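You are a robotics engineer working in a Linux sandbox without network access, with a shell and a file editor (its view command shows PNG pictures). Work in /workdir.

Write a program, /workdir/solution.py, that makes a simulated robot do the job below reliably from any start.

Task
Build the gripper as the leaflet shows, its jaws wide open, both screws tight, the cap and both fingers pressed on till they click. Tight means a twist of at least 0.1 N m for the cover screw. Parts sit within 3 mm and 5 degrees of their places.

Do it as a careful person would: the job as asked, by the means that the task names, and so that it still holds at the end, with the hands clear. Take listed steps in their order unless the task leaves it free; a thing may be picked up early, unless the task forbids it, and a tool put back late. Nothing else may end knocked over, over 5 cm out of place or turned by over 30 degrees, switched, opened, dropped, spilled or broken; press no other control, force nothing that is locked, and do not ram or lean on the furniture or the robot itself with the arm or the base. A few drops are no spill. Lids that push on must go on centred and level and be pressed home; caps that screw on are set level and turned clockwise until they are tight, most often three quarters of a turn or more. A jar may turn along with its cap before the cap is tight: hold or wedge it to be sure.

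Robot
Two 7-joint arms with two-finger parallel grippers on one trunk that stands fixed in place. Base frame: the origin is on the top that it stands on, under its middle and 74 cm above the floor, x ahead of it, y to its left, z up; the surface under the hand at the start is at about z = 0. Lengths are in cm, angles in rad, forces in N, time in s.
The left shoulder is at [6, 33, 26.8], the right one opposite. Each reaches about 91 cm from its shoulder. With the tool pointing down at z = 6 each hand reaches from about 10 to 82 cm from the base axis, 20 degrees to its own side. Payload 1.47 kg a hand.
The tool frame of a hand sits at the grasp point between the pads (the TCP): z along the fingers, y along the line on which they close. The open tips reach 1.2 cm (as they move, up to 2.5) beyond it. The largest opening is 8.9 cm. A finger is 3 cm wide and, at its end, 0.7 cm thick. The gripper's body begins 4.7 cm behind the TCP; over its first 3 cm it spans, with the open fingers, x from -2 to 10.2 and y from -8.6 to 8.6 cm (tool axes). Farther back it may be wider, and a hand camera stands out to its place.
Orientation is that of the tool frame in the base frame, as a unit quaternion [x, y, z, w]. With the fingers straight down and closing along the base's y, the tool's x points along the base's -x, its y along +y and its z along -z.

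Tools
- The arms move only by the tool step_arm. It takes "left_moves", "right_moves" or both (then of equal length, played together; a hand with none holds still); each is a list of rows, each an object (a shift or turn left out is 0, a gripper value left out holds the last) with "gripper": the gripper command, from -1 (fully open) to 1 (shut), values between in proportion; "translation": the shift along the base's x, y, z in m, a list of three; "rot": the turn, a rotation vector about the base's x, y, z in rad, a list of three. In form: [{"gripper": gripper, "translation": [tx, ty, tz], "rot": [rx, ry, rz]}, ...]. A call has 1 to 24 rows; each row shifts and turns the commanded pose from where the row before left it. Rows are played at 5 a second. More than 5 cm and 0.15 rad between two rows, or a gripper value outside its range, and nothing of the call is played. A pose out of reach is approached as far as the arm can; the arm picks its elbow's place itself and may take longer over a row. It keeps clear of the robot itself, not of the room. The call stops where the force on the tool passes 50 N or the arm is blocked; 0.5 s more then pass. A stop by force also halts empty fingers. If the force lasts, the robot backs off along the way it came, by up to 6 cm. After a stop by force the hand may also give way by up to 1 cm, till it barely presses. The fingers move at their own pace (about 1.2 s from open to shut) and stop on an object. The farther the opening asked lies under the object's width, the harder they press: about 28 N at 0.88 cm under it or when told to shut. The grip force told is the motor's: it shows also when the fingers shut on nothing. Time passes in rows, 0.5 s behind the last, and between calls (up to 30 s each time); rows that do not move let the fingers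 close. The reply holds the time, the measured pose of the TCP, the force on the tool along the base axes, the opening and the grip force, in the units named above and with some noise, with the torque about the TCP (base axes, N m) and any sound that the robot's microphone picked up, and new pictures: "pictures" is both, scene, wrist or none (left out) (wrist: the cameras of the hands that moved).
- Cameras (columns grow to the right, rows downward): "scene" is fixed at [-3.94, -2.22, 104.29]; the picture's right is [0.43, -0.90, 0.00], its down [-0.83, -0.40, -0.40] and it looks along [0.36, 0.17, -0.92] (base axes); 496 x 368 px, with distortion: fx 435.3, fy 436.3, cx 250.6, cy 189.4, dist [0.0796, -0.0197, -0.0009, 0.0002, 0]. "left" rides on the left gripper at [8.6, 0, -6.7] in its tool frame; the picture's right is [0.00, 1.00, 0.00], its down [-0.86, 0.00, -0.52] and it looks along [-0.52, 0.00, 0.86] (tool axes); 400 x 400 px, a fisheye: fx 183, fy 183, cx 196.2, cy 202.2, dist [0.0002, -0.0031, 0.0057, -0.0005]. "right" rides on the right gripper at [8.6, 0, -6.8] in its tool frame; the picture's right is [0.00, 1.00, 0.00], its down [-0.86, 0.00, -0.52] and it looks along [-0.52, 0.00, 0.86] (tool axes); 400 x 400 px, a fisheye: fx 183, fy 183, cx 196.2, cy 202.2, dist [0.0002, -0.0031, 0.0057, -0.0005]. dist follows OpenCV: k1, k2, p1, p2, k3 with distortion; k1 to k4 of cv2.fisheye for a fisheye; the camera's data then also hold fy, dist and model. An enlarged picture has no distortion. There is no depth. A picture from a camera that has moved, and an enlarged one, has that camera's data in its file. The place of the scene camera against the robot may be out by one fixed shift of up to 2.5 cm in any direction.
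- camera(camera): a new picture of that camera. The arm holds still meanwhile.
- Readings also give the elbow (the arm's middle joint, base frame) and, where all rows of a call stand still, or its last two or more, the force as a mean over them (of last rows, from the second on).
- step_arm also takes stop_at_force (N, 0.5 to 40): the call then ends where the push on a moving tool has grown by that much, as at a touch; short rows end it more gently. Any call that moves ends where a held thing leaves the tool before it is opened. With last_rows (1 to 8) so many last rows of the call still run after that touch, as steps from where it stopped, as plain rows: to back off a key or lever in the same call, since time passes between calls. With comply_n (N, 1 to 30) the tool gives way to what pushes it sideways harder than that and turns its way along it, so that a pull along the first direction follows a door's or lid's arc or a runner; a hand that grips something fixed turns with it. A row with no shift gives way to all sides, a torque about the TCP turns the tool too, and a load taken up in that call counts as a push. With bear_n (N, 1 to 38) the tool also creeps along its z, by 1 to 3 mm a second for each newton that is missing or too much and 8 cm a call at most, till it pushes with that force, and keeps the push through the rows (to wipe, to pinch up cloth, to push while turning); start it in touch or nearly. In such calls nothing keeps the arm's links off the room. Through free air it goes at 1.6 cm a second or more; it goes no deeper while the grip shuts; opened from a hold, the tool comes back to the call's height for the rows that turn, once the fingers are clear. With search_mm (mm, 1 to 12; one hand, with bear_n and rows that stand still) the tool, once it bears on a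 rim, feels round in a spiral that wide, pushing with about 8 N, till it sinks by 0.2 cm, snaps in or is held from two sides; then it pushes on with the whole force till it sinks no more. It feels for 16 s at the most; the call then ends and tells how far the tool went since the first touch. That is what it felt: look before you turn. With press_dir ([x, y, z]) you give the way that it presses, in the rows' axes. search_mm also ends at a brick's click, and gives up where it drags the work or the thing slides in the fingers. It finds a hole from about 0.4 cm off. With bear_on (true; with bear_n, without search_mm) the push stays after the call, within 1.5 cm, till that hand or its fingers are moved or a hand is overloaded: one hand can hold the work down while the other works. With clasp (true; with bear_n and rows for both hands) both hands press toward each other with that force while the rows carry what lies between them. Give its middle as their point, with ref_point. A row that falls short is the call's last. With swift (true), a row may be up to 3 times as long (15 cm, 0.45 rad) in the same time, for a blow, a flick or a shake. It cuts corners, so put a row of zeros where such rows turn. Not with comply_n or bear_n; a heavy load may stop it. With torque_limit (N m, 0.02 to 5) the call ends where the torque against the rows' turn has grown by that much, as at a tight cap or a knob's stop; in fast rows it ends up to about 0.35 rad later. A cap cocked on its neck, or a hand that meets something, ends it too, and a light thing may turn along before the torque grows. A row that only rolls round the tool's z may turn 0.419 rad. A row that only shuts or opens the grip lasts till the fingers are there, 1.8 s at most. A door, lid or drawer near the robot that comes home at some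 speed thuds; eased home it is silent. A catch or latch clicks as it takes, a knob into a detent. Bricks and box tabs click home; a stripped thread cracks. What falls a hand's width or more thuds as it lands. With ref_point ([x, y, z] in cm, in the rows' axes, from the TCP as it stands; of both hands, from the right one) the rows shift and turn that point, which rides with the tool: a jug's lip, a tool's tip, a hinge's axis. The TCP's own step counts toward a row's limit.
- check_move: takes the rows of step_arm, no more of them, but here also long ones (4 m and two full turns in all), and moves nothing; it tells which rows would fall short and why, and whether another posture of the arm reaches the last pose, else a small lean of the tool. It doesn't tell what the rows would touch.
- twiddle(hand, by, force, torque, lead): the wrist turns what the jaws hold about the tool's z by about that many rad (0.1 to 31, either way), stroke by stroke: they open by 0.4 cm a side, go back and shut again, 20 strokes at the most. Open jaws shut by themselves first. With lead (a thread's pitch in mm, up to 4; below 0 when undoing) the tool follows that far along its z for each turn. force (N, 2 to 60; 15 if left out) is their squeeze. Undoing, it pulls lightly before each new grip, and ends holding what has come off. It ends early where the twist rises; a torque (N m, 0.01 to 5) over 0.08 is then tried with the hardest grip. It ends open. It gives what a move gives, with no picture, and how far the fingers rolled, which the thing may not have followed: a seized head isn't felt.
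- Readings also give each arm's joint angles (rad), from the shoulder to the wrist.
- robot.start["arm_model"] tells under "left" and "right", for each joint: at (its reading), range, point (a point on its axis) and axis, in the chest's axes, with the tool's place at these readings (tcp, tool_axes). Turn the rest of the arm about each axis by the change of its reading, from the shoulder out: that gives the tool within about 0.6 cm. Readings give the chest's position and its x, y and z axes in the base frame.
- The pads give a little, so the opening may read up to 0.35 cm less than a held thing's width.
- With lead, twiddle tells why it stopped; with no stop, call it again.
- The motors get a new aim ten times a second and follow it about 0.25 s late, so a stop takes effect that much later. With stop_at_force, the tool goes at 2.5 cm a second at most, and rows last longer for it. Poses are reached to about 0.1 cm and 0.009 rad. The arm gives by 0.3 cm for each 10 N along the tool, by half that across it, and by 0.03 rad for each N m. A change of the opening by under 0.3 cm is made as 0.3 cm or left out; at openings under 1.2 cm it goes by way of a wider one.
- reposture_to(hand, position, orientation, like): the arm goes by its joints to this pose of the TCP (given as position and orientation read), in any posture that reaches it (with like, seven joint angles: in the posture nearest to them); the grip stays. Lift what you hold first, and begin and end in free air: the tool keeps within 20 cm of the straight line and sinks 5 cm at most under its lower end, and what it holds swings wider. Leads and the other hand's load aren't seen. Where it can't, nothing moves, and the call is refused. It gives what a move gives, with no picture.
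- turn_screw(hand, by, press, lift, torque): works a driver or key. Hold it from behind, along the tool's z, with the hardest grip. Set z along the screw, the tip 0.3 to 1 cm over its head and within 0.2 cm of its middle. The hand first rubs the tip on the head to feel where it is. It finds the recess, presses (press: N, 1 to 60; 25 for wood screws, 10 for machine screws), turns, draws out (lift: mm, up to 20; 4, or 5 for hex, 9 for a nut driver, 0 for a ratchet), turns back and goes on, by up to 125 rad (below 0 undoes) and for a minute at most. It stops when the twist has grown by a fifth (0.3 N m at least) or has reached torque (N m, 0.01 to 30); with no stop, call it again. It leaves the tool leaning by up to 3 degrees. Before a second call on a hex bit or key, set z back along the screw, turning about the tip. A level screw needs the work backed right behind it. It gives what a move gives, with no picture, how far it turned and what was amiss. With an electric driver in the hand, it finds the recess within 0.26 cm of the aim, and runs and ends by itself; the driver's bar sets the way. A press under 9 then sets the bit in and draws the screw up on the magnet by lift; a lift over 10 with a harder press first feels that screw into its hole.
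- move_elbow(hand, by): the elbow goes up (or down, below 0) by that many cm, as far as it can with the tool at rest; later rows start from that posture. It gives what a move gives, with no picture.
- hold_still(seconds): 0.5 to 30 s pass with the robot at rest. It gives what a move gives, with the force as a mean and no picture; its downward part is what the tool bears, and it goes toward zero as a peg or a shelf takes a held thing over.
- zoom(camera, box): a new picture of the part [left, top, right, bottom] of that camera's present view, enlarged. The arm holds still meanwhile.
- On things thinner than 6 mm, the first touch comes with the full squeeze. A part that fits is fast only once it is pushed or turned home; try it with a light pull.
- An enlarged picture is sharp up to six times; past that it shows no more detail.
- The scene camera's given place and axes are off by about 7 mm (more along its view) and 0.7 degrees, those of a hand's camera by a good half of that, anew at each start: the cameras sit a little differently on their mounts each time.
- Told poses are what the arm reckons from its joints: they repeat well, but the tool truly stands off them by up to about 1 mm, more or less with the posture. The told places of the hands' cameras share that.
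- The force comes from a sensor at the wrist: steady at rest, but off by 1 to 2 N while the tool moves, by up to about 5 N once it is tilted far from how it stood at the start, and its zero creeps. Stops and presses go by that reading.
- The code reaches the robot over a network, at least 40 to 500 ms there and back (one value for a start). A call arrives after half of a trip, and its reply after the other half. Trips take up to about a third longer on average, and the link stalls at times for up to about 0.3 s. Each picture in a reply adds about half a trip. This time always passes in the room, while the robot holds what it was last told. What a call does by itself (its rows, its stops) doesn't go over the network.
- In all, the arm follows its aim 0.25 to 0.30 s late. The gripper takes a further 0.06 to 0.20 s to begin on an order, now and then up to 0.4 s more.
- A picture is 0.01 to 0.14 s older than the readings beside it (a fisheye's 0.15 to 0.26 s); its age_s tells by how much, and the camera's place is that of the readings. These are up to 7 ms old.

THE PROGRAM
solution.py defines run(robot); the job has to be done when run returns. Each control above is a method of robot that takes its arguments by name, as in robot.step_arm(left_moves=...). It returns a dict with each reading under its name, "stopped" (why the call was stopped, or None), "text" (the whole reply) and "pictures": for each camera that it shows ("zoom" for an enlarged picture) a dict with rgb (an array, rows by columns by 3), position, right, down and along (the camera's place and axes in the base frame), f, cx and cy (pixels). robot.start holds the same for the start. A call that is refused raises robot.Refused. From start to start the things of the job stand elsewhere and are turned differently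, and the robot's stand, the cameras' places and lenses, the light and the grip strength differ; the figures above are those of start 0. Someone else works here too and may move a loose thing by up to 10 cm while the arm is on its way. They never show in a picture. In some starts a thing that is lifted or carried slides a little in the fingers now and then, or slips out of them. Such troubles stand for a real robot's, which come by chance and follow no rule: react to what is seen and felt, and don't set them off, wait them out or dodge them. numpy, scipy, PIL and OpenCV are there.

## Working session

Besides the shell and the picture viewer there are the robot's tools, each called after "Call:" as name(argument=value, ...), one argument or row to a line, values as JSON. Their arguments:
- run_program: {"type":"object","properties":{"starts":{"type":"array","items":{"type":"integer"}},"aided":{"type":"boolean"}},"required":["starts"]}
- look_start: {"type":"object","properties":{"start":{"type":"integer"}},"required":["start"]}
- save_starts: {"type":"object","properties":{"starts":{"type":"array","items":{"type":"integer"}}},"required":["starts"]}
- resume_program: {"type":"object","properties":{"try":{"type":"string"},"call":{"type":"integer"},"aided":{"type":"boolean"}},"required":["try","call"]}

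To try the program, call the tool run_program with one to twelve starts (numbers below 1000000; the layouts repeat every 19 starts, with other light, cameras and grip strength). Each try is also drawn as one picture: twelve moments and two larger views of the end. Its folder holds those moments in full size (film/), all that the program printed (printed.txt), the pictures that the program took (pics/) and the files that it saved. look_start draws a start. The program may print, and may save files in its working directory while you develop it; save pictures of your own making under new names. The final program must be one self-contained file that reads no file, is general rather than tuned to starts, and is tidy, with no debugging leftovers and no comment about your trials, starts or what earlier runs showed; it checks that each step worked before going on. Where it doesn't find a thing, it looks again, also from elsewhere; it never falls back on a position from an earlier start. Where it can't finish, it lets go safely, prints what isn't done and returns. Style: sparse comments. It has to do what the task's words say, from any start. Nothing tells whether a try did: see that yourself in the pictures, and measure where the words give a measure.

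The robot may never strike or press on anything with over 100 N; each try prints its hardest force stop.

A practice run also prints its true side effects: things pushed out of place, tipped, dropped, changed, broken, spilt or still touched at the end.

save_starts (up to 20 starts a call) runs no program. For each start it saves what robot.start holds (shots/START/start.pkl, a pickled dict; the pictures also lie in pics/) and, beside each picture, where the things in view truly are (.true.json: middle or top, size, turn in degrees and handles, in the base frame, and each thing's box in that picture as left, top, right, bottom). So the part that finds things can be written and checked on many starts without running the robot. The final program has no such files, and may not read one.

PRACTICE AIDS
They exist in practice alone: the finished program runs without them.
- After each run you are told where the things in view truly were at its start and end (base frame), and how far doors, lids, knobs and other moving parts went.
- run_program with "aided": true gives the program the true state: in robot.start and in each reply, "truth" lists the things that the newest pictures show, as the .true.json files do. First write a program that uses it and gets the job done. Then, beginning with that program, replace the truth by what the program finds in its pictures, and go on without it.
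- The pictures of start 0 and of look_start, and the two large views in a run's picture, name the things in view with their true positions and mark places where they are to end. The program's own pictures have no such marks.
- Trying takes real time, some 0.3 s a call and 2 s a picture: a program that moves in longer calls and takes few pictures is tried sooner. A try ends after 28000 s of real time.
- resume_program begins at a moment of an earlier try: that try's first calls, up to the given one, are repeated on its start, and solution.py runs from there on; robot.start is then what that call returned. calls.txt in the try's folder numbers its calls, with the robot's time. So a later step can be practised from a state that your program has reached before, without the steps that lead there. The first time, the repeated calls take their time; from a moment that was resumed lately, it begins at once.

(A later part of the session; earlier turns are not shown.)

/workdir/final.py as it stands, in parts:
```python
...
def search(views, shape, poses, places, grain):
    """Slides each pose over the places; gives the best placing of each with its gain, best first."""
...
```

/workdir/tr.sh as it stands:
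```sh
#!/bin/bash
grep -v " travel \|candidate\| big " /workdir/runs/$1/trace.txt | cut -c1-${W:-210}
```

```bash
cd /workdir; cat src/h_handle.py
```

```text
# ---------------------------------------------------------------- taking and putting down

HELD = (0.3, 0.1, 0.3, 0.03, 0.15, 0.03)       # how far a thing may stray in the jaws, along the tool's axes
SEEN = (0.15, 0.15, 0.04, 0.005, 0.005, 0.03)  # how far a thing just measured may seem to have moved
PADS = shift(z=1.5)


class Hold:
    """A thing in a hand; 'T' is its pose in the tool frame."""

    def __init__(self, thing, T, width):
        self.thing, self.T, self.width = thing, T, width

    def model(self, tool, leeway=HELD, slip=np.eye(4)):
        """The thing as a model that turns about the pads."""
        return Model([(self.thing.kind.held, inv(PADS) @ self.T)], tool @ PADS @ slip, leeway, tool)


class Hands:
    def __init__(self, rig, scene):
        self.rig, self.scene, self.holds, self.tried, self.order = rig, scene, {}, [], itertools.cycle(SIDES)
        self.planner, self.rescuer = Planner(rig, scene, self.tried), Planner(rig, scene, self.tried, tight=True)

    def where(self, hand):
        return self.rig.tool(hand) @ self.holds[hand].T

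    def tool_for(self, hand, T):
        return T @ inv(self.holds[hand].T)

    def gripping(self, hand):
        """Whether the hand still holds its thing; one that is gone is noted as lost."""
        hold = self.holds[hand]
        if self.rig.gap(hand) > hold.width / 2:
            return True
        self.scene.lost.append(carry(self.where(hand), hold.thing.kind.shape.middle))
        self.forget(hand)
        self.rig.jaws(hand, WIDEST)
        return False

    def check(self, hand):
        if hand in self.holds and not self.gripping(hand):
            raise Failed("a thing left the jaws")

    def forget(self, hand):
        self.rig.load[hand] = NO_LOAD
        return self.holds.pop(hand).thing

    def move(self, hand, goal, step=4.0, **options):
        """A straight move that must not be cut short, unless by a touch that was asked for."""
        stopped = self.rig.line(hand, goal, step, **options)
        self.check(hand)
        if stopped and not ("stop_at_force" in options and stopped != "fell short"):
            raise Failed(stopped)
        return stopped

    def go(self, hand, poses, blocks):
        arrived = self.rig.reach(hand, poses, blocks)
        self.check(hand)
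        if not arrived:
            raise Failed("no clear way")

    def close_on(self, hand, thing, T, width):
        rig, shape = self.rig, thing.kind.shape
        rig.jaws(hand, 0)
        rig.rest(hand)
        trace("closed", hand, thing.kind.name, "gap", rig.gap(hand), "width", width, rig.force(hand))
        if not min(width - 0.42, 0.8 * width) < rig.gap(hand) < width + 0.25:
            rig.jaws(hand, max(opening(width), rig.gap(hand) + 0.8))
            return False
        self.holds[hand] = Hold(thing, inv(rig.tool(hand)) @ T, width)
        points = shape.points[::max(1, len(shape.points) // 50)]
        rig.load[hand] = np.c_[carry(self.holds[hand].T, points), np.full(len(points), 0.1)]
        return True

    def pick(self, thing, plan):
        rig, scene, hand, shape = self.rig, self.scene, plan.hand, thing.kind.shape
        thing.T, thing.seen_by = plan.poses[0], None
        tool, blocks = thing.T @ plan.grasp, scene.blocks([thing])
        way = way_clear(tool, way_out(tool), hand_balls(plan.gap), blocks)
        self.tried.append(plan)
        trace("pick", hand, thing.kind.name, "cost", plan.cost, "grasp", show(plan.grasp), "tool", show(tool))
        scene.park(other(hand))
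        rig.jaws(hand, plan.gap)
        self.go(hand, [backed(tool, way, 6), tool], scene.blocks())
        model = Model(shape, thing.T, SEEN)
        views = [rig.snap(hand, thing.middle, min(shape.radius + 1.5, 9))]
        fit(views, [model], 0.3, scene.screens([thing]), 0.01)
        trace("last look", show6(gap_between(thing.T, model.T)), model.share, model.length)
        sketch(views, [model], "last")
        if model.share < thing.share / 2 and model.length > 2:
            raise Failed(f"the {thing.kind.name} has moved")
        tool = model.T @ plan.grasp
        self.move(hand, backed(tool, way, 2.2), 1.0)
        self.move(hand, tool, 0.2, stop_at_force=5)
        trace("down", show6(gap_between(tool, rig.tool(hand))), rig.force(hand))
        if norm((rig.tool(hand) - tool)[:3, 3]) > 0.3 or not self.close_on(hand, thing, model.T, plan.width):
            self.move(hand, backed(tool, way, 6), 1.0)
            raise Failed(f"no grip on the {thing.kind.name}")
        scene.things.remove(thing)
        way = way_clear(tool, Z, np.vstack([hand_balls(plan.width), rig.load[hand]]), blocks)
        self.move(hand, backed(tool, way, 0.6), 0.3)
        self.move(hand, backed(tool, way, 6), 1.5)

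    def let_go(self, hand, rise=5.0):
        """Opens the jaws and draws them up; the thing is loose again."""
        width, T = self.holds[hand].width, self.where(hand)
        thing = self.forget(hand)
        thing.T, tool = T, self.rig.aim[hand]
        self.scene.things.append(thing)
        self.rig.jaws(hand, opening(width))
        self.move(hand, backed(tool, way_out(tool), 1.0), 0.35)
        self.move(hand, backed(tool, way_out(tool), rise), 1.5)
        return thing

    def find_held(self, hand, views, leeway):
        """The model of the held thing, which may have slid, that fits the pictures best."""
        hold, tool, before, found = self.holds[hand], self.rig.tool(hand), self.where(hand), []
        shape = hold.thing.kind.held
        pitches = sorted(np.linspace(-0.2, 0.2, 3 + 4 * (shape.radius > 8)), key=abs)
        for x, z, pitch in itertools.product((0, -0.5, 0.5), (0, 0.5, -0.5, 1.0), pitches):
            model = hold.model(tool, leeway, shift(x, 0, z) @ turn(Y, pitch))
            fit(views, [model], 0.35 + leeway[1] / 2, self.scene.screens(), 0.01)
            slid = norm(carry(model.first, shape.middle) - carry(before, shape.middle))
            found.append((model.gain - 0.08 * slid * model.length, model))
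            if model.share > 0.66 + 0.08 * slid:
                break
        best = max(found, key=lambda f: f[0])[1]
        trace("held", len(views), show6(gap_between(hold.T, inv(tool) @ best.first)), best.share, best.length, len(found))
        sketch(views, [best], "held")
        return best

    def measure_held(self, hand):
        """Corrects the pose of the held part from the hand's own camera, which cannot tell the screwdriver's pitch."""
        hold = self.holds[hand]
        shape = hold.thing.kind.shape
        if hold.thing.kind is not DRIVER:
            model = self.find_held(hand, [self.rig.snap(hand, carry(self.where(hand), shape.middle), min(shape.radius + 1.2, 9))], HELD)
            hold.T = inv(self.rig.tool(hand)) @ model.first if model.share > 0.5 else hold.T

    def put(self, hand, goal):
        """Sets the held thing down at the goal."""
        tool = self.tool_for(hand, goal)
        self.go(hand, [backed(tool, Z, 6), tool], self.scene.blocks())
        self.measure_held(hand)
        tool = self.tool_for(hand, goal)
        self.move(hand, backed(tool, Z, 1.5), 1.0)
        self.move(hand, tool, 0.12, stop_at_force=5)
        return self.let_go(hand)

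    def hand_over(self, giver, plan, roll):
        """Passes the held thing to the other hand, which takes it as planned. Tells whether the arms could meet."""
        rig, scene, taker, thing = self.rig, self.scene, plan.hand, self.holds[giver].thing
        taken = roll @ plan.grasp
        T = self.planner.meeting(giver, inv(self.holds[giver].T), taken, opening(plan.width))
        if T is None:
            return False
        tool = self.tool_for(giver, T)
        scene.park(taker)
        self.go(giver, [tool, tool @ shift(z=-7)], scene.blocks())
        self.measure_held(giver)
        rig.jaws(taker, WIDEST)
        shape, held, giving = thing.kind.held, self.where(giver), hand_blocks(rig.tool(giver), rig.gap(giver))
        middle, half = carry(held, shape.middle) - 3 * (thing.kind is DRIVER) * held[:3, 2], min(shape.radius + 2.5, 11)
        edgewise = [middle + side * axis for side in SIDES for axis in rig.tool(giver)[:3, (0, 2)].T]
        views = scene.look(taker, middle, half, [(16 + half, 1.0, 0.6, 1.4, 0.2)], avoid=giving, apart=edgewise)
        if views:
            model = self.find_held(giver, views, (0.5, 0.15, 0.5, 0.02, 0.15, 0.02))
            held = model.first if model.share > 0.5 else held
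        tool = held @ taken
        self.go(taker, [tool @ shift(z=-8), tool], scene.blocks() + giving)
        if thing.kind is not DRIVER:
            self.move(taker, tool @ shift(z=-5), 1.0)
            views.append(rig.snap(taker, middle, half))
            model = Model(shape, held, (0.3, 0.3, 0.3, 0.05, 0.05, 0.05))
            for slack in (0.5, 0.15):
                fit(views, [model], slack, wobble=0.05)
            trace("handover", show6(gap_between(held, model.T)), model.share, model.length)
            sketch(views, [model], "handover")
            held = model.T if model.share > 0.5 else held
        self.check(giver)
        tool = held @ taken
        rig.jaws(taker, opening(plan.width))
        self.move(taker, tool @ shift(z=-4), 1.0)
        self.move(taker, tool, 0.2, stop_at_force=4)
        if norm((rig.tool(taker) - tool)[:3, 3]) > 0.3 or not self.close_on(taker, thing, held @ roll, plan.width):
            self.move(taker, tool @ shift(z=-8), 1.0)
            raise Failed(f"the other hand got no grip on the {thing.kind.name}")
        rig.jaws(giver, opening(self.holds[giver].width) + 0.5)
        self.forget(giver)
        self.move(giver, rig.aim[giver] @ shift(z=-7), 1.0)
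        self.check(taker)
        scene.park(giver)
        return True

    def take(self, thing, goals, among=True):
        """Gets the thing into a hand that can bring it to one of the goals; gives that hand and that goal."""
        planner, scene = self.planner, self.scene
        for _ in range(2):
            start = planner.end(thing, thing.kind.twins(thing.T))
            plan, passed = planner.direct(thing, start, goals, among), None
            if plan is None:
                goal = planner.end(thing, goals, among)
                ways = [lambda: planner.staging(thing, start, goal), lambda: planner.relay(thing, start, goal)]
                first, second = ways[::-1] if thing.kind is DRIVER or len(self.tried) % 4 == 3 else ways
                plan, passed = first() or second() or (None, None)
            if plan is None:
                self.make_room(thing)
                raise Failed(f"no way to take the {thing.kind.name} as it lay")
            if plan.hand == thing.seen_by:
                break
            if not scene.inspect(plan.hand, thing):
                scene.lose(thing)
                raise Failed(f"the {thing.kind.name} has moved")
        if thing.kind is DRIVER and scene.driver_rest is None:
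            scene.driver_rest = thing.T
        self.pick(thing, plan)
        if passed == "down":
            self.put(plan.hand, plan.poses[1])
            raise Failed(f"the {thing.kind.name} had to be laid down first")
        if passed:
            if not self.hand_over(plan.hand, *passed):
                raise Failed("the hands cannot meet")
            plan = passed[0]
        return plan.hand, plan.poses[-1]

    def make_room(self, thing):
        """Measures what lies next to the thing; once that is done, moves the thing or else a neighbour into the open."""
        scene = self.scene
        apart = {t: norm(t.middle - thing.middle) - t.kind.shape.radius - thing.kind.shape.radius for t in scene.strays()}
        near = sorted((t for t in apart if t is not thing and apart[t] < 5), key=apart.get)
        for neighbour in near:
            if not neighbour.seen_by:
                return scene.inspect(scene.nearer_hand(neighbour.middle), neighbour) or scene.things.remove(neighbour)
        remedies = [(self.lay_aside, thing), (self.shove, thing)][::next(self.order)] + [(self.lay_aside, t) for t in near]
        if not any(remedy(t) for remedy, t in remedies):
            thing.seen_by, thing.sure = None, thing.sure / 2
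        return None

    def lay_aside(self, thing):
        if plan := self.rescuer.aside(thing):
            self.pick(thing, plan)
            self.put(plan.hand, plan.poses[1])
        return plan

    def shove(self, thing):
        """Pushes the thing toward the open, if there is room for that."""
        rig, scene = self.rig, self.scene
        if plan := self.planner.shoving(thing):
            hand, (above, behind, ahead) = plan
            scene.park(other(hand))
            rig.jaws(hand, 0)
            self.go(hand, [above, behind, ahead], scene.blocks())
            self.move(hand, pose((above + 2 * behind)[:3, 3] / 3, behind[:3, :3]), 1.0)
            self.move(hand, backed(behind, Z, -0.3), 0.12, stop_at_force=3)
            trace("  shove down", show6(gap_between(behind, rig.tool(hand))), rig.force(hand))
            self.move(hand, backed(rig.tool(hand), Z, 0.15))
            scene.lose(thing)
            rig.line(hand, shift(*(ahead - behind)[:3, 3]) @ rig.aim[hand], 0.3, stop_at_force=8)
            trace("  shoved", show6(gap_between(behind, rig.tool(hand))), rig.force(hand))
            self.move(hand, backed(rig.aim[hand], Z, 6), 1.0)
            rig.jaws(hand, WIDEST)
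        return plan

    def empty(self):
        """Lifts a hand that is still among the things, and lays down whatever the hands hold."""
        for hand in HANDS:
            tool, balls = self.rig.tool(hand), np.vstack([hand_balls(self.rig.gap(hand)), self.rig.load[hand]])
            if clearance(placed(tool[None], balls), self.scene.blocks())[0] < 0.5:
                self.rig.line(hand, backed(tool, Z, 5), 0.6)
        for hand in list(self.holds):
            self.rig.rest(hand, 8)
            if self.gripping(hand):
                self.lay_down(hand)

    def abandon(self):
        """Lowers what could not be laid in a chosen place until it touches, and lets go."""
        for hand in list(self.holds):
            tool = self.rig.aim[hand]
            self.rig.line(hand, backed(tool, Z, -tool[2, 3]), 0.4, stop_at_force=4)
            self.let_go(hand)

    def lay_down(self, hand):
        """Lays a tool in its place if that can be done, and anything else in the open."""
        scene, kind = self.scene, self.holds[hand].thing.kind
        scene.park(other(hand))
        if kind is DRIVER and self.put_or_pass(hand, kind.twins(scene.driver_rest)):
            return
        hand = hand if hand in self.holds else other(hand)
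        goals = [T for down in kind.downs for place in scene.free_places(kind, kind.lying(down)) for T in kind.twins(place)]
        if not (self.put_or_pass(hand, goals) or hand in self.holds and self.put_any(hand, goals, (1.5, 3))):
            raise Failed(f"no place to lay the {kind.name} down")

    def put_or_pass(self, hand, goals):
        """Sets the held thing down at one of the goals, through the other hand if need be. Tells whether it could."""
        planner, hold = self.planner, self.holds[hand]
        if self.put_any(hand, goals, (0.08, 0.3, 0.7)):
            return True
        end = planner.end(hold.thing, goals[::1 + len(goals) // 50])
        passed = planner.receive(other(hand), hold.thing, *planner.beside(hold.thing, inv(hold.T), hold.width, end), end)
        return passed and self.hand_over(hand, *passed) and self.put_any(other(hand), goals, (0.08, 0.3, 0.7, 1.5))

    def put_any(self, hand, goals, rises):
        """Sets the held thing down at one of the goals, from as low as the hand has room for. Tells whether it could."""
        blocks, balls = self.scene.blocks(), hand_balls(opening(self.holds[hand].width))
        for rise in rises:
            tools = shift(z=rise) @ np.array(goals) @ inv(self.holds[hand].T)
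            ease = np.where(clearance(placed(tools, balls), blocks) > 0.05, tools[:, 2, 2] + self.rig.arms[hand].stretch(tools), np.inf)
            for i in np.argsort(ease)[:12]:
                if np.isfinite(ease[i]) and self.rig.postures(hand, [backed(tools[i], Z, 6), tools[i]], blocks):
                    return self.put(hand, shift(z=rise) @ goals[i])
        return None
```

```bash
cd /workdir; cat src/i_job.py; cat src/y_debug.py
```

```text
# ---------------------------------------------------------------- the job

# A step: the part, what it goes on, its places there, how high above them it starts to go in, and the push for that.
Step = collections.namedtuple("Step", "kind host seats entry force")
HALF_TURNS = (np.eye(4), turn(Z, PI))
STEPS = [
    Step(SLIDE, BODY, [R @ shift(-POST, 0, FLOOR) for R in HALF_TURNS], 1.1, 4),
    Step(PINION, BODY, [shift(z=FLOOR)], 3.9, 4),
    Step(COVER, BODY, [shift(z=RIM)], 2.3, 6),
    Step(SCREW, BODY, [R @ shift(HOLE, 0, 6.18) for R in HALF_TURNS], 0.62, 3),
    Step(BUSH, BODY, [shift(z=6.08)], 1.45, 6),
    Step(CAP, BODY, [shift(z=7.77)], 1.03, 15),
    Step(FINGER, SLIDE, [shift(z=1.98)], 1.42, 8),
    Step(PAD, FINGER, [shift(1.03, 0, 2.41)], 2.15, 5),
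]
CLICKING, SEATED = (CAP, FINGER), (0.3, 0.3, 0.3, 0.1, 0.1, 0.1)
SCREW_HOME, PITCH_RADIUS = 5.61, 1.25
AJAR = 0.18                      # a slide that stands in by more is not wide open
STROKE, TIGHT = 1.5 * PI, 0.2    # a turn of the screwdriver, and the twist in N m at which it ends


class Gauge:
    """The cameras' watch over a held thing and the built part that it goes on."""

    def __init__(self, hands, hand, host):
        self.rig, self.scene, self.hands, self.hand, self.host = hands.rig, hands.scene, hands, hand, host
        self.drifts = {hand: np.zeros(3)}

    def bring_observer(self, point, leans, apart_from, avoid):
        if any(self.scene.take_view(other(self.hand), point, 0.45, 23, some, apart_from, avoid=avoid) for some in (leans, (0.65, 1.35, 0.45))):
            self.drifts[other(self.hand)] = np.zeros(3)

    def fit(self, point, half, models, slack, unsure=()):
        """Fits the models and the assembly in new pictures."""
        views = [self.rig.snap(h, point, half) for h in self.drifts]
        for view, drift in zip(views, self.drifts.values()):
            view.drift = drift
        views = self.scene.register(views, models, slack, (0.01, 0.25)[:len(views)], unsure)
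        self.drifts = {h: view.drift for h, view in zip(self.drifts, views)}
        return views

    def compare(self, point, half, slack):
        """Corrects the poses of the held thing and of its host."""
        hold, tool, screens = self.hands.holds[self.hand], self.rig.tool(self.hand), self.scene.screens()
        held, rough = hold.model(tool), slack > 0.35
        slides = self.scene.built(SLIDE) if hold.thing.kind is PINION and rough else []
        views = self.fit(point, half, [held], slack, slides)
        self.hands.check(self.hand)
        if len(views) > 1 and (rough or held.least < 0.62):
            hold.T = inv(tool) @ held.first
            ray = unit(hold.T[:3, 3] - self.rig.eye(self.hand)[:3, 3])
            pivot = 0.9 * (hold.thing.kind is DRIVER) / hold.T[2, 3]
            tries = [hold.model(tool, HELD, turn(Y, d * ray[0] * pivot) @ shift(*d * ray * (1 - pivot * hold.T[2, 3], 1, 1)))
                     for d in (0, -0.35, 0.35, -0.7, 0.7, -1.1, 1.1)]
            for model in tries:
                fit(views, [model], 0.2, screens, 0.001)
            trace("  along", np.array([m.gain for m in tries]))
            held = max(tries, key=lambda m: m.gain + 0.02 * m.length * (m is tries[0]))
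        trace("compare", show6(gap_between(hold.T, inv(tool) @ held.first)), held.share, held.least, held.length)
        if held.share < 0.45:
            raise Failed(f"the {hold.thing.kind.name} has shifted in the jaws")
        hold.T = inv(tool) @ held.first
        for member in [self.host] if self.host.kind in (SLIDE, FINGER) else slides:
            self.scene.measure_jaw(views, member, slack if rough else 0.1, held.placed())
        if slides and len(views) > 1 and max(self.scene.shortfalls()) > 1.3 * AJAR:
            raise Failed("a slide has moved")
        return views


class Job:
    def __init__(self, robot):
        self.rig = Rig(robot)
        self.scene = Scene(self.rig)
        self.hands, self.driver_out, self.checked = Hands(self.rig, self.scene), False, False

    def open_seats(self, step):
        """The places of this step that are still empty, as (host, seat)."""
        taken = [t.middle for t in self.scene.built(step.kind)]
        return [(host, seat) for host in self.scene.built(step.host) for seat in step.seats
                if all(norm(carry(host.T @ seat, step.kind.shape.middle) - p) > 2 for p in taken)]

    def loose(self, kind):
        """The built parts of this kind that are still to be pressed or screwed home."""
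        return [t for t in self.scene.built(kind) if kind in (SCREW, *CLICKING) and not t.fast]

    # ---- putting parts in

    def build_in(self, step):
        kind, thing, seats = step.kind, self.scene.seek(step.kind), self.open_seats(step)
        if any(self.has_fallen_in(thing, *place) for place in seats):
            return
        mesh = turn(Z, np.mean(self.scene.shortfalls()) / PITCH_RADIUS if kind is PINION else 0)
        hand, goal = self.hands.take(thing, [T for host, seat in seats for T in kind.twins(host.T @ seat @ mesh)])
        host = min(seats, key=lambda s: norm(carry(s[0].T @ s[1], kind.shape.middle) - carry(goal, kind.shape.middle)))[0]
        gauge, seat = Gauge(self.hands, hand, host), inv(host.T) @ goal
        self.insert(gauge, step, seat)
        clicked = "snap" in self.rig.heard
        self.hands.let_go(hand)
        part = Model(kind.shape, host.T @ seat, SEATED)
        gauge.fit(thing.middle, max(4.5, kind.shape.radius + 1.5), [part], 0.4)
        if not self.accept(thing, part, host.seat @ seat):
            raise Failed(f"the {kind.name} does not sit in its place")
        thing.fast = clicked
        self.scene.park(other(hand))

    def has_fallen_in(self, thing, host, seat):
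        scene, shape = self.scene, thing.kind.shape
        if norm(thing.middle - carry(host.T @ seat, shape.middle)) > 0.8:
            return False
        part = Model(shape, thing.T, SEATED)
        scene.register(scene.look(thing.seen_by, thing.middle, 8, [(22, 0.7, 0.4)] * 2, scene.things), [part])
        return self.accept(thing, part, host.seat @ seat)

    def insert(self, gauge, step, seat):
        rig, hands, hand, host, kind = self.rig, self.hands, gauge.hand, gauge.host, step.kind

        def tool_at(height, twist=0.0):
            goal = host.T @ shift(z=height) @ seat @ turn(Z, twist)
            return hands.tool_for(hand, goal if kind.period else kind.twin(goal, hands.where(hand)))

        def mouth():
            return carry(host.T, np.r_[seat[:2, 3], step.seats[0][2, 3] + step.entry])

        def left():
            return (rig.tool(hand) - tool_at(0))[2, 3]

        near, enough = max(3.0, kind.shape.radius + 1.5), min(0.4, step.entry - 0.35)
        first = hands.tool_for(hand, host.T @ seat)
        hands.go(hand, [backed(first, Z, step.entry + 4), first], self.scene.blocks())
        hands.measure_held(hand)
        views = gauge.compare((mouth() + self.scene.one(BODY).T[:3, 3] + 6 * Z) / 2, 9, 0.5)
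        hands.move(hand, tool_at(step.entry + 1.5), 0.8)
        gauge.bring_observer(mouth() + 0.7 * Z, (1.1, 0.95, 0.8), [views[0].camera[:3, 3]],
                             hand_blocks(tool_at(0), rig.gap(hand) + 1) + hand_blocks(tool_at(6), rig.gap(hand)))
        for twist in (0, 0.09, -0.09, 0.2) if kind is PINION else (0, 0, 0):
            gauge.compare(mouth(), max(near, 6.5), 0.5)
            hands.move(hand, tool_at(step.entry + 0.35, twist), 0.2)
            gauge.compare(mouth(), near, 0.3)
            hands.move(hand, tool_at(step.entry + 0.12, twist), 0.1)
            rig.heard = ""
            hands.move(hand, tool_at(-0.6 * (kind is CAP), twist), 0.1, stop_at_force=step.force)
            trace("  descent", "left", left(), show6(gap_between(rig.tool(hand), tool_at(0))), rig.force(hand))
            if enough < left() and (kind is not PINION or left() > 1.3):
                rig.feel_in(hand, max(8, step.force))
                hands.check(hand)
                trace("  felt", "left", left(), show6(gap_between(rig.tool(hand), tool_at(0))), rig.force(hand))
            if left() < enough or "snap" in rig.heard:
                return
            sketch([rig.snap(h, mouth(), near) for h in HANDS], [Model(kind.shape, hands.where(hand), FREE), self.scene.assembly()], "stuck")
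            hands.move(hand, backed(rig.aim[hand], Z, step.entry + 1.5 - left()), 0.3)
            rig.rest(hand)
        raise Failed(f"the {kind.name} does not go in")

    def accept(self, thing, part, wanted):
        """Notes the thing as built in, if its model sits where it is wanted on the body."""
        scene, kind, thing.T = self.scene, thing.kind, part.T
        found = kind.twin(inv(scene.one(BODY).T) @ part.T, wanted)
        off = gap_between(wanted @ pose(kind.shape.middle), found @ pose(kind.shape.middle))
        trace("verify", kind.name, show6(off), part.share, part.least, "body", show(scene.one(BODY).T))
        if part.share < 0.5 or norm(off[:2]) > 0.25 or abs(off[2]) > 0.3 or norm(off[3:5 if kind is PINION else 6]) > 0.08:
            return False
        thing.seat = swung(found @ pose(kind.shape.middle), Z, wanted[:3, 2]) @ pose(-kind.shape.middle)
        scene.move_body(scene.one(BODY).T)
        return True

    def measure_height(self, views, thing, guesses, screens=()):
        """Corrects how high a built part sits, and gives that height."""
        body = self.scene.one(BODY).T
        tries = [Model(thing.kind.shape, body @ shift(z=z - thing.seat[2, 3]) @ thing.seat, (0.02, 0.02, 0.2, 0.01, 0.01, 0.01)) for z in guesses]
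        for model in tries:
            fit(views, [model], 0.1, self.scene.screens([thing]) + list(screens), 0.001)
        best = max(tries, key=lambda m: m.share)
        if best.share < 0.42:
            self.scene.body_astray = True
            raise Failed(f"a {thing.kind.name} is not seen where it was built in")
        thing.T, thing.seat = best.T, inv(body) @ best.T
        trace("height", show(thing.seat), np.array([m.share for m in tries]))
        return thing.seat[2, 3]

    # ---- pressing

    def stand_over(self, point, yaws, gap):
        """Brings a hand's fingertips 4 cm above the point; gives that hand and its pose there."""
        rig, scene, ranked = self.rig, self.scene, []
        for hand, yaw in itertools.product(HANDS, yaws):
            tool = shift(*point + (4 + tip_reach(gap)) * Z) @ tool_down(yaw)
            found = rig.postures(hand, [tool, backed(tool, Z, -5)], scene.blocks(), gap, alone=True)
            ranked += [(cost + 0.1 * norm(point - rig.arms[hand].foot), hand, tool) for cost, _ in found[:1]]
        if not ranked:
            raise Failed("no hand reaches the gripper")
        _, hand, tool = min(ranked, key=lambda r: r[0])
        scene.park(other(hand))
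        rig.jaws(hand, gap)
        self.hands.go(hand, [tool, backed(tool, Z, -5)], scene.blocks())
        return hand, tool

    def press_home(self, thing):
        """Presses on a part with the shut jaws until it clicks."""
        rig, scene, hands, step = self.rig, self.scene, self.hands, next(s for s in STEPS if s.kind is thing.kind)
        home = step.seats[0][2, 3] + FLOOR * (step.host is SLIDE)
        top = np.array([0.1 * (thing.kind is FINGER), 0, thing.kind.shape.high[2]])
        hand, tool = self.stand_over(carry(thing.T, top), heading(thing.T[:3, 0]) + np.arange(4) * PI / 2, 0)
        Gauge(hands, hand, thing).fit(thing.middle, 8, [], 0.5)
        tool[:3, 3], rig.heard = carry(thing.T, top) + tip_reach(0) * Z, ""
        hands.move(hand, backed(tool, Z, 0.6), 0.8)
        for force in (28, 38):
            if "snap" not in rig.heard:
                rig.line(hand, backed(tool, Z, -0.085 * force), 0.13, stop_at_force=force)
                trace("  press", force, (rig.tool(hand) - tool)[:3, 3], rig.force(hand), rig.heard)
        hands.move(hand, backed(tool, Z, 5), 1.0)
        if "snap" not in rig.heard:
            rig.jaws(hand, WIDEST)
            views = scene.look(hand, thing.middle, 5, [(18, 1.0, 0.8, 0.6)] * 2, scene.built())
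            if not views or self.measure_height(scene.register(views), thing, home + np.arange(4) * 0.1) > home + 0.06:
                raise Failed(f"the {thing.kind.name} does not click home")
        thing.fast, thing.seat[2, 3] = True, home

    def spread_jaws(self):
        """Opens a hand between the pads, or between the posts of the bare slides, until both stand at their stops."""
        rig, hands, body = self.rig, self.hands, self.scene.one(BODY)
        top, inner, gap = (12.47, POST - 1.72, 0.0) if self.scene.built(PAD) else (8.3, POST - 0.5, 1.6)
        hand, tool = self.stand_over(carry(body.T, top * Z), heading(body.T[:3, 0]) + PI / 2 * np.array(SIDES), gap)
        Gauge(hands, hand, body).fit(carry(body.T, 8 * Z), 8, [], 0.5)

        def tips_in(gap):
            return pose(carry(body.T, (top - 0.6 + tip_reach(gap)) * Z), tool[:3, :3])

        hands.move(hand, backed(tips_in(gap), Z, 1.6), 0.8)
        if not hands.move(hand, tips_in(gap), 0.15, stop_at_force=3):
            for gap in 2 * inner - 1.35 - np.array([2.2, 1.0, 0.4, 0]):
                hands.move(hand, tips_in(gap), 0.3)
                rig.jaws(hand, gap)
                trace("  spread", gap, rig.gap(hand), rig.force(hand), rig.state[hand + "_finger_force"])
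            rig.jaws(hand, gap - 0.8)
        hands.move(hand, backed(rig.aim[hand], Z, 5), 0.8)
        self.scene.review()

    def check_jaws(self):
        self.scene.review()
        for allowed in (AJAR / 2, AJAR):
            trace("jaws", np.array(self.scene.shortfalls()))
            if max(self.scene.shortfalls()) > allowed:
                self.spread_jaws()
        if max(self.scene.shortfalls()) > 1.3 * AJAR:
            raise Failed("the jaws are not wide open")
        self.checked = True

    # ---- the screws

    def tighten(self):
        hands, driver, poses = self.hands, self.scene.seek(DRIVER), self.hands.planner.grasps(DRIVER).poses
        behind = (poses[:, 2, 2] < -0.999) & (np.abs(poses[:, 0, 3]) < 0.1) & (poses[:, 2, 3] > 18)
        screws, self.driver_out = sorted(self.loose(SCREW), key=lambda t: -abs(t.middle[1])), True
        hand, _ = hands.take(driver, DRIVER.twins(screws[0].T @ shift(z=2.2))[::3], behind)
        for screw in screws:
            self.drive(Gauge(hands, hand, screw))

    def return_driver(self):
        """Sees that the screwdriver lies where it was found, and lays it there if it does not."""
        driver, rest = self.scene.seek(DRIVER), self.scene.driver_rest
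        astray = norm((driver.middle - carry(rest, DRIVER.shape.middle))[:2]) > 3.5 or angle_between(driver.T[:3, 2], rest[:3, 2]) > 0.35
        if astray:
            self.hands.lay_down(self.hands.take(driver, DRIVER.twins(shift(z=0.08) @ rest)[::2])[0])
        self.driver_out = astray

    def drive(self, gauge):
        rig, scene, hands, hand, screw = self.rig, self.scene, self.hands, gauge.hand, gauge.host
        hold = hands.holds[hand]

        def head():
            return carry(screw.T, SCREW.shape.high * Z)

        def tool_at(height, yaw):
            return pose(head() + height * Z, swung(tool_down(yaw) @ hold.T, Z, Z)[:3, :3]) @ inv(hold.T)

        def roll(start, end):
            for yaw in np.linspace(start, end, 3)[1:]:
                hands.move(hand, tool_at(1.0, yaw), 1.5)

        yaw = min(np.arange(24) * PI / 12,
                  key=lambda a: min([c + abs(q[6]) for c, q in rig.postures(hand, [tool_at(1, a)], scene.blocks())] + [99]))
        hands.go(hand, [tool_at(5, yaw), tool_at(0, yaw)], scene.blocks())
        first = yaw + rig.arms[hand].roll_sense * rig.joints(hand)[6] + STROKE / 2
        last = first - STROKE
        for at in np.linspace(yaw, last, 3)[1:]:
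            hands.move(hand, tool_at(5, at), 1.5)
        gauge.compare(head() + 3 * Z, 10, 0.7)
        hands.move(hand, tool_at(3, last), 0.8)
        gauge.bring_observer(head() + 0.2 * Z, (1.2, 1.05, 0.9), [head() + side * rig.tool(hand)[:3, 1] + 0.5 * Z for side in SIDES],
                             blocks_of([rod(12, 22, 60), rod(8, 18, 22)], shift(*head())))
        gauge.compare(head() + 4 * Z, 10, 0.6)
        hands.move(hand, tool_at(1.0, last), 0.5)
        stalled = False
        for _ in range(12):
            views = gauge.compare(head() + 2 * Z, 5, 0.5)
            height = self.measure_height(views, screw, SCREW_HOME + np.arange(4) * 0.14, [(DRIVER.shape, hands.where(hand))])
            if stalled and height < SCREW_HOME + 0.18:
                screw.fast = True
                hands.move(hand, backed(rig.aim[hand], Z, 3), 1.0)
                return scene.park(other(hand))
            if angle_between(hold.T[:3, 2], -Z) > 0.2:
                raise Failed("the screwdriver sits askew in the jaws")
            # The camera's error turns with the hand: two sights of the screw give its true axis.
            seen = complex(*head()[:2])
            roll(last, first)
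            gauge.compare(head() + 2 * Z, 5, 0.4)
            axis = (complex(*head()[:2]) - np.exp(1j * STROKE) * seen) / (1 - np.exp(1j * STROKE))
            hands.move(hand, tool_at(0.2, first), 0.15)
            hands.move(hand, tool_at(-1.2, first), 0.08, stop_at_force=2)
            trace("driver in tool", show(hold.T), "depth", (head() - hands.where(hand)[:3, 3]), "axis", np.array([axis.real, axis.imag]) - head()[:2], "q7", rig.joints(hand)[6])
            point = np.array([axis.real, axis.imag, head()[2]])
            stalled = (any(rig.twist(hand, point, STROKE / 3, 8, 0.07) for _ in range(3))
                       and any(rig.twist(hand, point, 0.3, 12, max(0.03, TIGHT - rig.torque(hand))) for _ in range(2)))
            hands.move(hand, backed(rig.aim[hand], Z, 1.2), 0.4)
            rig.rest(hand)
            roll(last + wrap(heading(-rig.tool(hand)[:3, 0]) - last - STROKE / 2) + STROKE / 2, last)
        raise Failed("a screw does not get tight")

    # ---- the whole

    def next_task(self):
        """What is to be done next, as its description and its doing; or None."""
        if self.scene.body_astray:
            return "looking the assembly over", self.scene.find_body_again
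        for step in STEPS:
            loose = self.loose(step.kind)
            if loose and step.kind in CLICKING:
                return f"pressing a {step.kind.name} home", lambda: self.press_home(loose[0])
            if self.open_seats(step) and step.kind is PINION and max(self.scene.shortfalls()) > AJAR:
                return "opening the jaws", self.spread_jaws
            if self.open_seats(step):
                return f"putting a {step.kind.name} in", lambda: self.build_in(step)
            if loose:
                return "tightening the screws", self.tighten
            if self.driver_out and step.kind is SCREW:
                return "putting the screwdriver back", self.return_driver
        if not self.checked:
            return "checking the jaws", self.check_jaws
        return None

    def work(self):
        tries = collections.Counter()
        while task := self.next_task():
            progress = task[0], len(self.scene.built()), sum(t.fast for t in self.scene.built())
            tries[progress] += 1
            if tries[progress] > 12:
                raise Failed(f"{task[0]} does not succeed")
            if tries[progress] == 1 and not self.scene.body_astray:
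                self.hands.tried.clear()
                self.rig.barred.clear()
            try:
                self.hands.empty()
                checkpoint(self, task[0].split()[2 if " a " in task[0] else 0])
                task[1]()
            except Exception as why:
                trace("RETRY", why, "" if isinstance(why, Failed) else "CRASH " + __import__("traceback").format_exc())
                print(f"While {task[0]}: {why}.")
                self.scene.body_astray |= tries[progress] % 4 == 0

    def undone(self):
        if not self.scene.surveyed:
            return ["everything"]
        missing = {step.kind.name: step.kind.count - len(self.scene.built(step.kind)) for step in STEPS}
        return ([f"{count} x {name} not built in" for name, count in missing.items() if count]
                + [f"a {t.kind.name} not made fast" for step in STEPS for t in self.loose(step.kind)]
                + [text for text, applies in (("screwdriver not seen back in its place", self.driver_out),
                                              ("jaws not seen to be wide open", not self.checked)) if applies])

    def withdraw(self):
        """Lets go of what is held and takes both hands away."""
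        for action in (self.hands.empty, self.hands.empty, self.hands.abandon, lambda: self.scene.park("left"), lambda: self.scene.park("right")):
            try:
                action()
            except Failed as why:
                print("While withdrawing:", why)


def run(robot):
    job = Job(robot)
    try:
        job.scene.survey()
        job.work()
    except Exception as why:
        print("Stopped:", why)
    job.withdraw()
    print("Not done: " + "; ".join(job.undone()) if job.undone() else "The gripper is built.")


# DEBUG-BEGIN
import os as _os, pickle as _pickle, time as _time
_COUNT = [0, 0, 0.0]
np.set_printoptions(precision=2, suppress=True, linewidth=200)
def trace(*a):
    with open("trace.txt", "a") as f:
        print("c%d v%d t%.0f cpu%.0f" % (_COUNT[1], _COUNT[0], _COUNT[2], _time.process_time()), *[("%.2f" % x if isinstance(x, float) else x) for x in a], file=f)
def called(name, arguments, reply):
    _COUNT[1] += 1; _COUNT[2] = reply.get("time", _COUNT[2])
    with open("replies.txt", "a") as f:
        print("== c%d" % _COUNT[1], name, {k: (v if "moves" not in k else "%d x %s" % (len(v), v[0])) for k, v in arguments.items()}, file=f)
        print(reply["text"] if name != "zoom" else "", file=f)
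    extra = {k: v for k, v in reply.items() if not k.startswith(("left", "right", "chest", "text", "time", "pictures", "stopped (", "stops so far")) and v is not None and name != "zoom"}
    if extra: trace("  reply", name, str({k: v for k, v in extra.items() if not k.startswith("stopped in")}).replace("the force on the tool changed by as much as was asked; the commanded pose now lies on the row's line, as far along as the tool got", "touch"))
def keep(view, rig, hand):
    _COUNT[0] += 1
    view.number = _COUNT[0]
    _os.makedirs("views", exist_ok=True)
    cv2.imwrite("views/%03d.jpg" % _COUNT[0], view.rgb[..., ::-1], [cv2.IMWRITE_JPEG_QUALITY, 97])
    _pickle.dump(dict(f=view.f, centre=view.centre, told=view.told, mount=view.mount.copy(), tools=[(rig.tool(h), rig.gap(h)) for h in HANDS], hand=hand), open("views/%03d.pkl" % _COUNT[0], "wb"))
def show(T): return np.r_[T[:3,3],np.degrees(heading(T[:3,0])),np.degrees(angle_between(T[:3,2],Z))].round(2)
def show6(d): return (d * (1, 1, 1, 57.3, 57.3, 57.3)).round(2)
def _kinds(): return {k.name: k for k in globals().values() if isinstance(k, Kind)}
def sketch(views, models, name):
    names = {id(s): n for n, k in _kinds().items() for s in (k.shape, k.held)}
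    with open("fits.pkl", "ab") as f:
        _pickle.dump(dict(name=name, views=[(v.number, v.drift) for v in views], models=[[(names[id(s)], T) for s, T in m.placed()] for m in models]), f)
def checkpoint(job, name):
    name = "%s_%d" % (name.replace(" ", "_"), _COUNT[1])
    trace("checkpoint", name)
    sc, rig = job.scene, job.rig
    start = dict(rig.robot.start)
    _pickle.dump(dict(count=list(_COUNT), start=start, mount=rig.mount, parked=rig.parked, aim=rig.aim, hints=[(p, [k.name for k in ks]) for p, ks in sc.hints], astray=sc.body_astray, rest=sc.driver_rest, lost=sc.lost, duds=sc.duds, state={k: v for k, v in rig.state.items() if k != "pictures"},
                      things=[(t.kind.name, {k: v for k, v in vars(t).items() if k not in ("kind", "host")}) for t in sc.things],
                      extra={k: v for k, v in vars(job).items() if k not in ("rig", "scene", "hands")}), open("check_%s.pkl" % name.replace(" ", "_"), "wb"))
class _Resumed:
    def __init__(self, robot, start): self._robot, self.start = robot, start
    def __getattr__(self, name): return getattr(self._robot, name)
def restore(robot, path):
    d = _pickle.load(open(path, "rb"))
    job = Job(_Resumed(robot, d["start"]))
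    rig, sc = job.rig, job.scene
    rig.state.update(d["state"])
    _COUNT[:] = d["count"]
    for h in HANDS: rig.mount[h][:] = d["mount"][h]
    rig.aim, sc.hints, sc.duds = d["aim"], [(h[0], [_kinds()[n] for n in h[1]]) if len(h) == 2 else (h, SMALL) for h in d["hints"]], d["duds"]
    rig.parked = d.get("parked", {h: np.array([s * 0.9, -0.45, 0, 1.6, 0, 1.1, 0]) for h, s in zip(HANDS, (1, -1))})
    for n, v in d["things"]:
        t = Thing(_kinds()[n], None); vars(t).update(v); sc.things.append(t)
    vars(job).update(d["extra"]); sc.body_astray = d.get("astray", False)
    sc.driver_rest = d["rest"] if "rest" in d else sc.one(DRIVER).T
    sc.lost = [p[1] if len(p) == 2 else p for p in d.get("lost", [])]; sc.surveyed = True
    return job
# DEBUG-END
```

```bash
cd /workdir; . ./rng.sh; cat rng.sh; rng 049_start41 255 420 | cut -c1-230 | grep -v -E "^c[0-9]+ v[0-9]+ t[0-9]+ cpu[0-9]+ +(body|along|reply)" | head -70
```

```text
rng () 
{ 
    W=${W:-170} ./tr.sh $1 | awk -v a=$2 -v b=$3 '{n=substr($1,2)+0} n>=a && n<=b' | grep -v "  body \|along\|compare\|checkpoint" | cut -d' ' -f1,2,5-
}
rp () 
{ 
    awk -v a=$2 -v b=$3 '/^== c/{n=substr($2,2)+0} n>=a && n<=b' runs/$1/replies.txt | grep -v "^chest\|torque\|elbow\|orientation\|^time\|allow a turn\|^$" | cut -c1-${W:-220}
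}
c255 v90 last look [ 0.03  0.03 -0.    0.03 -0.01  0.  ] 0.52 8.76
c257 v90 down [ 0.01 -0.03 -0.02 -0.07 -0.02 -0.15] [ 0.6  1.1 -0.3]
c259 v90 closed right screw gap 1.07 width 1.09 [ 0.6  1.  -0.3]
c267 v90 refused right [1.09 0.37 0.2  2.12 1.08 0.06 1.07] glided [-0.65  0.39  0.88 -0.34  0.87 -0.56 -1.22]
c267 v90 RETRY no clear way 
c273 v90 refused right [ 0.45  0.61  0.54  1.87  1.4   0.35 -1.27] glided [-0.35  0.21  0.44  0.07 -0.52 -0.27  0.28]
c275 v91 held 1 [ 0.   -0.01  0.02 -0.29 -1.03  0.33] 0.85 7.81 1
c291 v94 identify screw 0.56/6.3 0.56/6.2 0.25/-1.9 0.56/6.2 0.56/6.2
c291 v94 inspect left screw 3 True [ 39.65   3.05   0.17 -48.17  76.5 ] low -0.09 0.56 0.78
c291 v94 pick left screw cost 3.94 grasp [ -1.83   0.     2.99  -0.   105.  ] tool [ 41.3    1.21   2.65 -48.17 178.5 ]
c295 v95 last look [-0.01 -0.01 -0.   -0.01 -0.01 -0.13] 0.53 9.86
c297 v95 down [ 0.08  0.03 -0.02 -0.07 -0.07  0.25] [ 0.2 -0.3 -0.1]
c299 v95 closed left screw gap 1.07 width 1.09 [ 0.1 -0.4 -0.5]
c308 v95 refused left [ 0.01 -0.16 -0.07  2.61 -1.43 -0.64  0.24] glided [ 0.46 -0.03 -0.44  0.   -0.02  0.08 -0.01]
c311 v96 held 1 [ 0.   -0.19 -0.09  0.44  1.6   0.72] 0.75 7.11 3
c323 v101   descent left 0.07 [-0.01 -0.03 -0.07 -0.16  0.03  0.  ] [-1.  -1.3  0.3]
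c328 v103 verify screw [-0.01  0.07 -0.19  0.43  0.45 -0.  ] 0.80 0.73 body [28.96  5.1   0.14 90.01  0.2 ]
c343 v106 identify screw 0.70/10.2 0.70/10.5 0.30/-0.6 0.60/7.6
c343 v106 inspect right screw 3 True [  36.49  -12.48    1.1  -130.52   76.45] low 0.85 0.70 0.98
c350 v109 identify pad 0.90/33.9 0.90/34.1 0.23/-6.9 0.37/2.5 0.30/-1.5 0.31/-1.4
c350 v109 inspect right pad 3 True [ 36.33  -5.16  -0.05 -34.66   0.07] low -0.05 0.90 0.91
c350 v109 RETRY no way to take the screw as it lay 
c350 v109 shoving 34 1.55
c350 v109   shove right [ 35.95 -11.3    3.62  -7.73 172.84] [-0.13 -0.99  0.  ] [4.58 0.12 4.71] 1.55
c354 v109   reply step_arm {'stopped': "stopped in row 20 (right hand): touch"}
c354 v109   shove down [ 0.03  0.09  0.   -0.08  0.04 -0.08] [ 0.4  0.1 -0.9]
c356 v109   reply step_arm {'stopped': "stopped in row 11 (right hand): touch"}
c356 v109   shoved [-0.36 -2.46  0.27 -0.3   0.17 -0.21] [-0.6 -0.7  2.5]
c358 v109 RETRY no way to take the screw as it lay 
c370 v114 identify screw 0.63/8.3 0.63/8.3 0.32/-0.3 0.48/4.2
c370 v114 inspect right screw 3 True [  36.08  -13.67    1.1  -106.91   76.45] low 0.85 0.63 0.99
c370 v114 pick right screw cost 2.44 grasp [ -2.31   0.     1.98 180.   105.  ] tool [ 35.1  -14.83   3.73  76.94 165.39]
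c373 v115 last look [-0.01  0.01  0.   -0.05  0.02  0.29] 0.68 8.76
c375 v115 down [0.03 0.01 0.01 0.08 0.11 0.13] [ 0.1 -0.1 -0.8]
c377 v115 closed right screw gap 1.04 width 1.09 [ 0.1 -0.2 -0.7]
c381 v116 held 1 [-0.   -0.04  0.04  0.23 -1.36 -0.42] 0.66 7.96 36
c386 v116 RETRY no way to take the screw as it lay 
c398 v119 identify screw 0.56/6.5 0.56/6.5 0.27/-1.6 0.55/6.3 0.55/6.3
c398 v119 inspect left screw 3 True [  40.29    3.3     0.13 -109.69   76.48] low -0.12 0.55 0.80
c398 v119 pick left screw cost 4.35 grasp [ -1.83   0.     2.99  -0.   105.  ] tool [  39.46    0.96    2.61 -109.69  178.52]
c401 v120 last look [ 0.01  0.02 -0.   -0.02  0.   -0.24] 0.52 9.86
c403 v120 down [ 0.06 -0.    0.04  0.16 -0.1   0.29] [ 0.1 -0.4 -0.5]
c405 v120 closed left screw gap 1.04 width 1.09 [ 0.  -0.5 -0.5]
c412 v121 held 1 [ 0.02  0.02  0.06 -0.13  1.21 -0.46] 0.71 6.91 1
```

```bash
cd /workdir; . ./rng.sh; rng 049_start48 1020 1110 | cut -c1-230 | head -70; tail -30 runs/049_start48/printed.txt | cut -c1-200
```

```text
c1027 v276 identify pad 0.87/31.7 0.87/31.7 0.17/-10.9 0.22/-5.9 0.23/-5.8 0.30/-1.9
c1027 v276 inspect left pad 3 True [13.65 18.71 -0.03 45.79  0.12] low -0.03 0.86 0.93
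c1027 v276 pick left pad cost 2.00 grasp [ -0.32   0.     3.53 180.   150.  ] tool [  13.43   18.47    3.5  -134.24  149.89]
c1030 v277 last look [ 0.06  0.05  0.02  0.07 -0.08  0.09] 0.93 22.81
c1032 v277 down [ 0.04  0.04  0.04 -0.05  0.08  0.1 ] [ 0.8  0.1 -1.1]
c1034 v277 closed left pad gap 2.20 width 2.20 [ 0.8  0.2 -0.9]
c1039 v278 held 1 [-0.15 -0.01  0.12 -0.   -0.23 -0.23] 0.87 16.31 1
c1040 v279   jaw [-0.04 -0.    0.   -0.01  0.02 -0.11] 0.86 30.31 [0.86]
c1045 v281   jaw [ 0.01 -0.    0.01  0.05  0.08  0.27] 0.76 67.51 [0.76]
c1048 v283   jaw [-0.01  0.   -0.    0.05  0.01  0.02] 0.75 50.91 [0.75]
c1050 v283   descent left 0.09 [-0.01 -0.03 -0.09  0.03  0.11  0.07] [ 2.  -0.6 -0.4]
c1055 v285 verify pad [-0.02  0.01 -0.01 -0.83 -4.65 -0.82] 0.90 0.89 body [30.44 -2.46 -0.01 86.13  0.05]
c1055 v285 RETRY the pad does not sit in its place 
c1064 v288 identify pad 0.91/34.7 0.91/34.7 0.28/-2.8 0.31/-1.0 0.29/-1.9 0.23/-5.3
c1064 v288 inspect left pad 3 False [ 30.65   0.87   9.37 -93.85   3.84] low 9.30 0.91 0.85
c1069 v290 verify pad [-0.03 -0.01 -0.02 -0.69 -3.87 -1.03] 0.89 0.87 body [30.41 -2.44 -0.02 86.26  0.11]
c1080 v293   jaw [-0.   -0.01 -0.01 -0.15  0.44  0.12] 0.73 110.71 [0.73]
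c1080 v293   jaw [ 0.05 -0.02  0.   -0.14 -0.34 -0.6 ] 0.74 144.91 [0.74]
c1080 v293 jaws [0.07 0.05]
c1080 v293 jaws [0.07 0.05]
While putting a screw in: no way to take the screw as it lay.
While putting a screw in: the screw had to be laid down first.
While tightening the screws: the screwdriver sits askew in the jaws.
While putting a finger in: the finger had to be laid down first.
While putting a pad in: the pad does not sit in its place.
The gripper is built.
```

```bash
cd /workdir; for k in pad finger cap bush slide pinion cover screw; do echo == $k; grep -h "verify $k" runs/04[3-9]_*/trace.txt | sed 's/.*verify [a-z]* //' | python3 -c "
import sys,re,numpy as np
A=np.array([[float(x) for x in re.search(r'\[(.*?)\]',l).group(1).split()] for l in sys.stdin])
t=np.linalg.norm(A[:,3:],axis=1); print(len(A),'angle pct',np.percentile(t,[50,75,90,95,100]).round(2),'dist',np.percentile(np.linalg.norm(A[:,:3],axis=1),[50,90,100]).round(2))
print(A[np.argsort(-t)[:4]])
"; done
```

```text
== pad
43 angle pct [3.05 3.52 4.04 4.22 4.79] dist [0.06 0.09 0.12]
[[-0.02  0.01 -0.01 -0.83 -4.65 -0.82]
 [-0.05 -0.01 -0.03 -0.28 -4.51  0.14]
 [-0.06 -0.01 -0.04 -0.27 -4.22  0.25]
 [-0.04 -0.    0.01 -0.22  4.08  0.12]]
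== finger
44 angle pct [0.51 0.81 1.12 1.25 1.81] dist [0.15 0.17 0.32]
[[-0.09  0.01  0.13  0.1  -0.24 -1.79]
 [ 0.    0.02  0.14 -0.47 -0.32 -1.32]
 [-0.16  0.05  0.14 -0.09 -0.03 -1.25]
 [-0.29  0.03  0.13  0.11 -0.11 -1.24]]
== cap
21 angle pct [0.54 0.66 0.7  0.7  0.89] dist [0.04 0.05 0.06]
[[ 0.02 -0.02  0.03  0.47  0.76 -0.  ]
 [ 0.03 -0.04  0.    0.51 -0.48 -0.  ]
 [ 0.01  0.    0.    0.12  0.69  0.  ]
 [-0.01 -0.02  0.01  0.41  0.56 -0.  ]]
== bush
21 angle pct [0.66 1.69 2.9  3.2  3.27] dist [0.05 0.08 0.1 ]
[[ 0.   -0.03  0.06 -1.86 -2.69  0.  ]
 [ 0.01 -0.03  0.06 -1.71 -2.7   0.  ]
 [ 0.05 -0.03  0.06 -2.7  -1.07 -0.  ]
 [ 0.07 -0.04  0.05 -0.84 -2.74 -0.  ]]
== slide
44 angle pct [0.41 0.51 0.61 0.69 0.73] dist [0.05 0.07 0.11]
[[-0.01  0.01  0.    0.72 -0.01 -0.09]
 [-0.    0.   -0.02  0.44 -0.05  0.55]
 [-0.01  0.    0.02  0.49 -0.33  0.37]
 [ 0.02 -0.02  0.02  0.6  -0.18  0.2 ]]
== pinion
22 angle pct [0.6  0.85 1.24 1.55 2.7 ] dist [0.05 0.07 0.08]
[[-0.03  0.07  0.01 -0.98 -0.34  2.49]
 [ 0.02 -0.02  0.02  1.45 -0.08 -0.57]
 [ 0.03  0.    0.03  1.17  0.38 -0.34]
 [ 0.01  0.04  0.03  0.26  0.57  0.73]]
== cover
22 angle pct [0.28 0.34 0.44 0.46 0.8 ] dist [0.04 0.05 0.06]
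[[-0.02 -0.01  0.05  0.36  0.12  0.7 ]
 [ 0.   -0.    0.03  0.29  0.28  0.23]
 [-0.    0.03  0.02  0.1   0.42  0.12]
 [ 0.01  0.02  0.02  0.35  0.13  0.11]]
== screw
44 angle pct [0.95 1.1  1.45 1.57 2.3 ] dist [0.15 0.17 0.2 ]
[[ 0.04  0.01 -0.16 -0.03 -2.3  -0.  ]
 [-0.01 -0.03 -0.11  1.82  0.3   0.  ]
 [-0.02  0.01 -0.14  1.58 -0.02  0.  ]
 [ 0.01  0.05 -0.14  1.16  0.94 -0.  ]]
```

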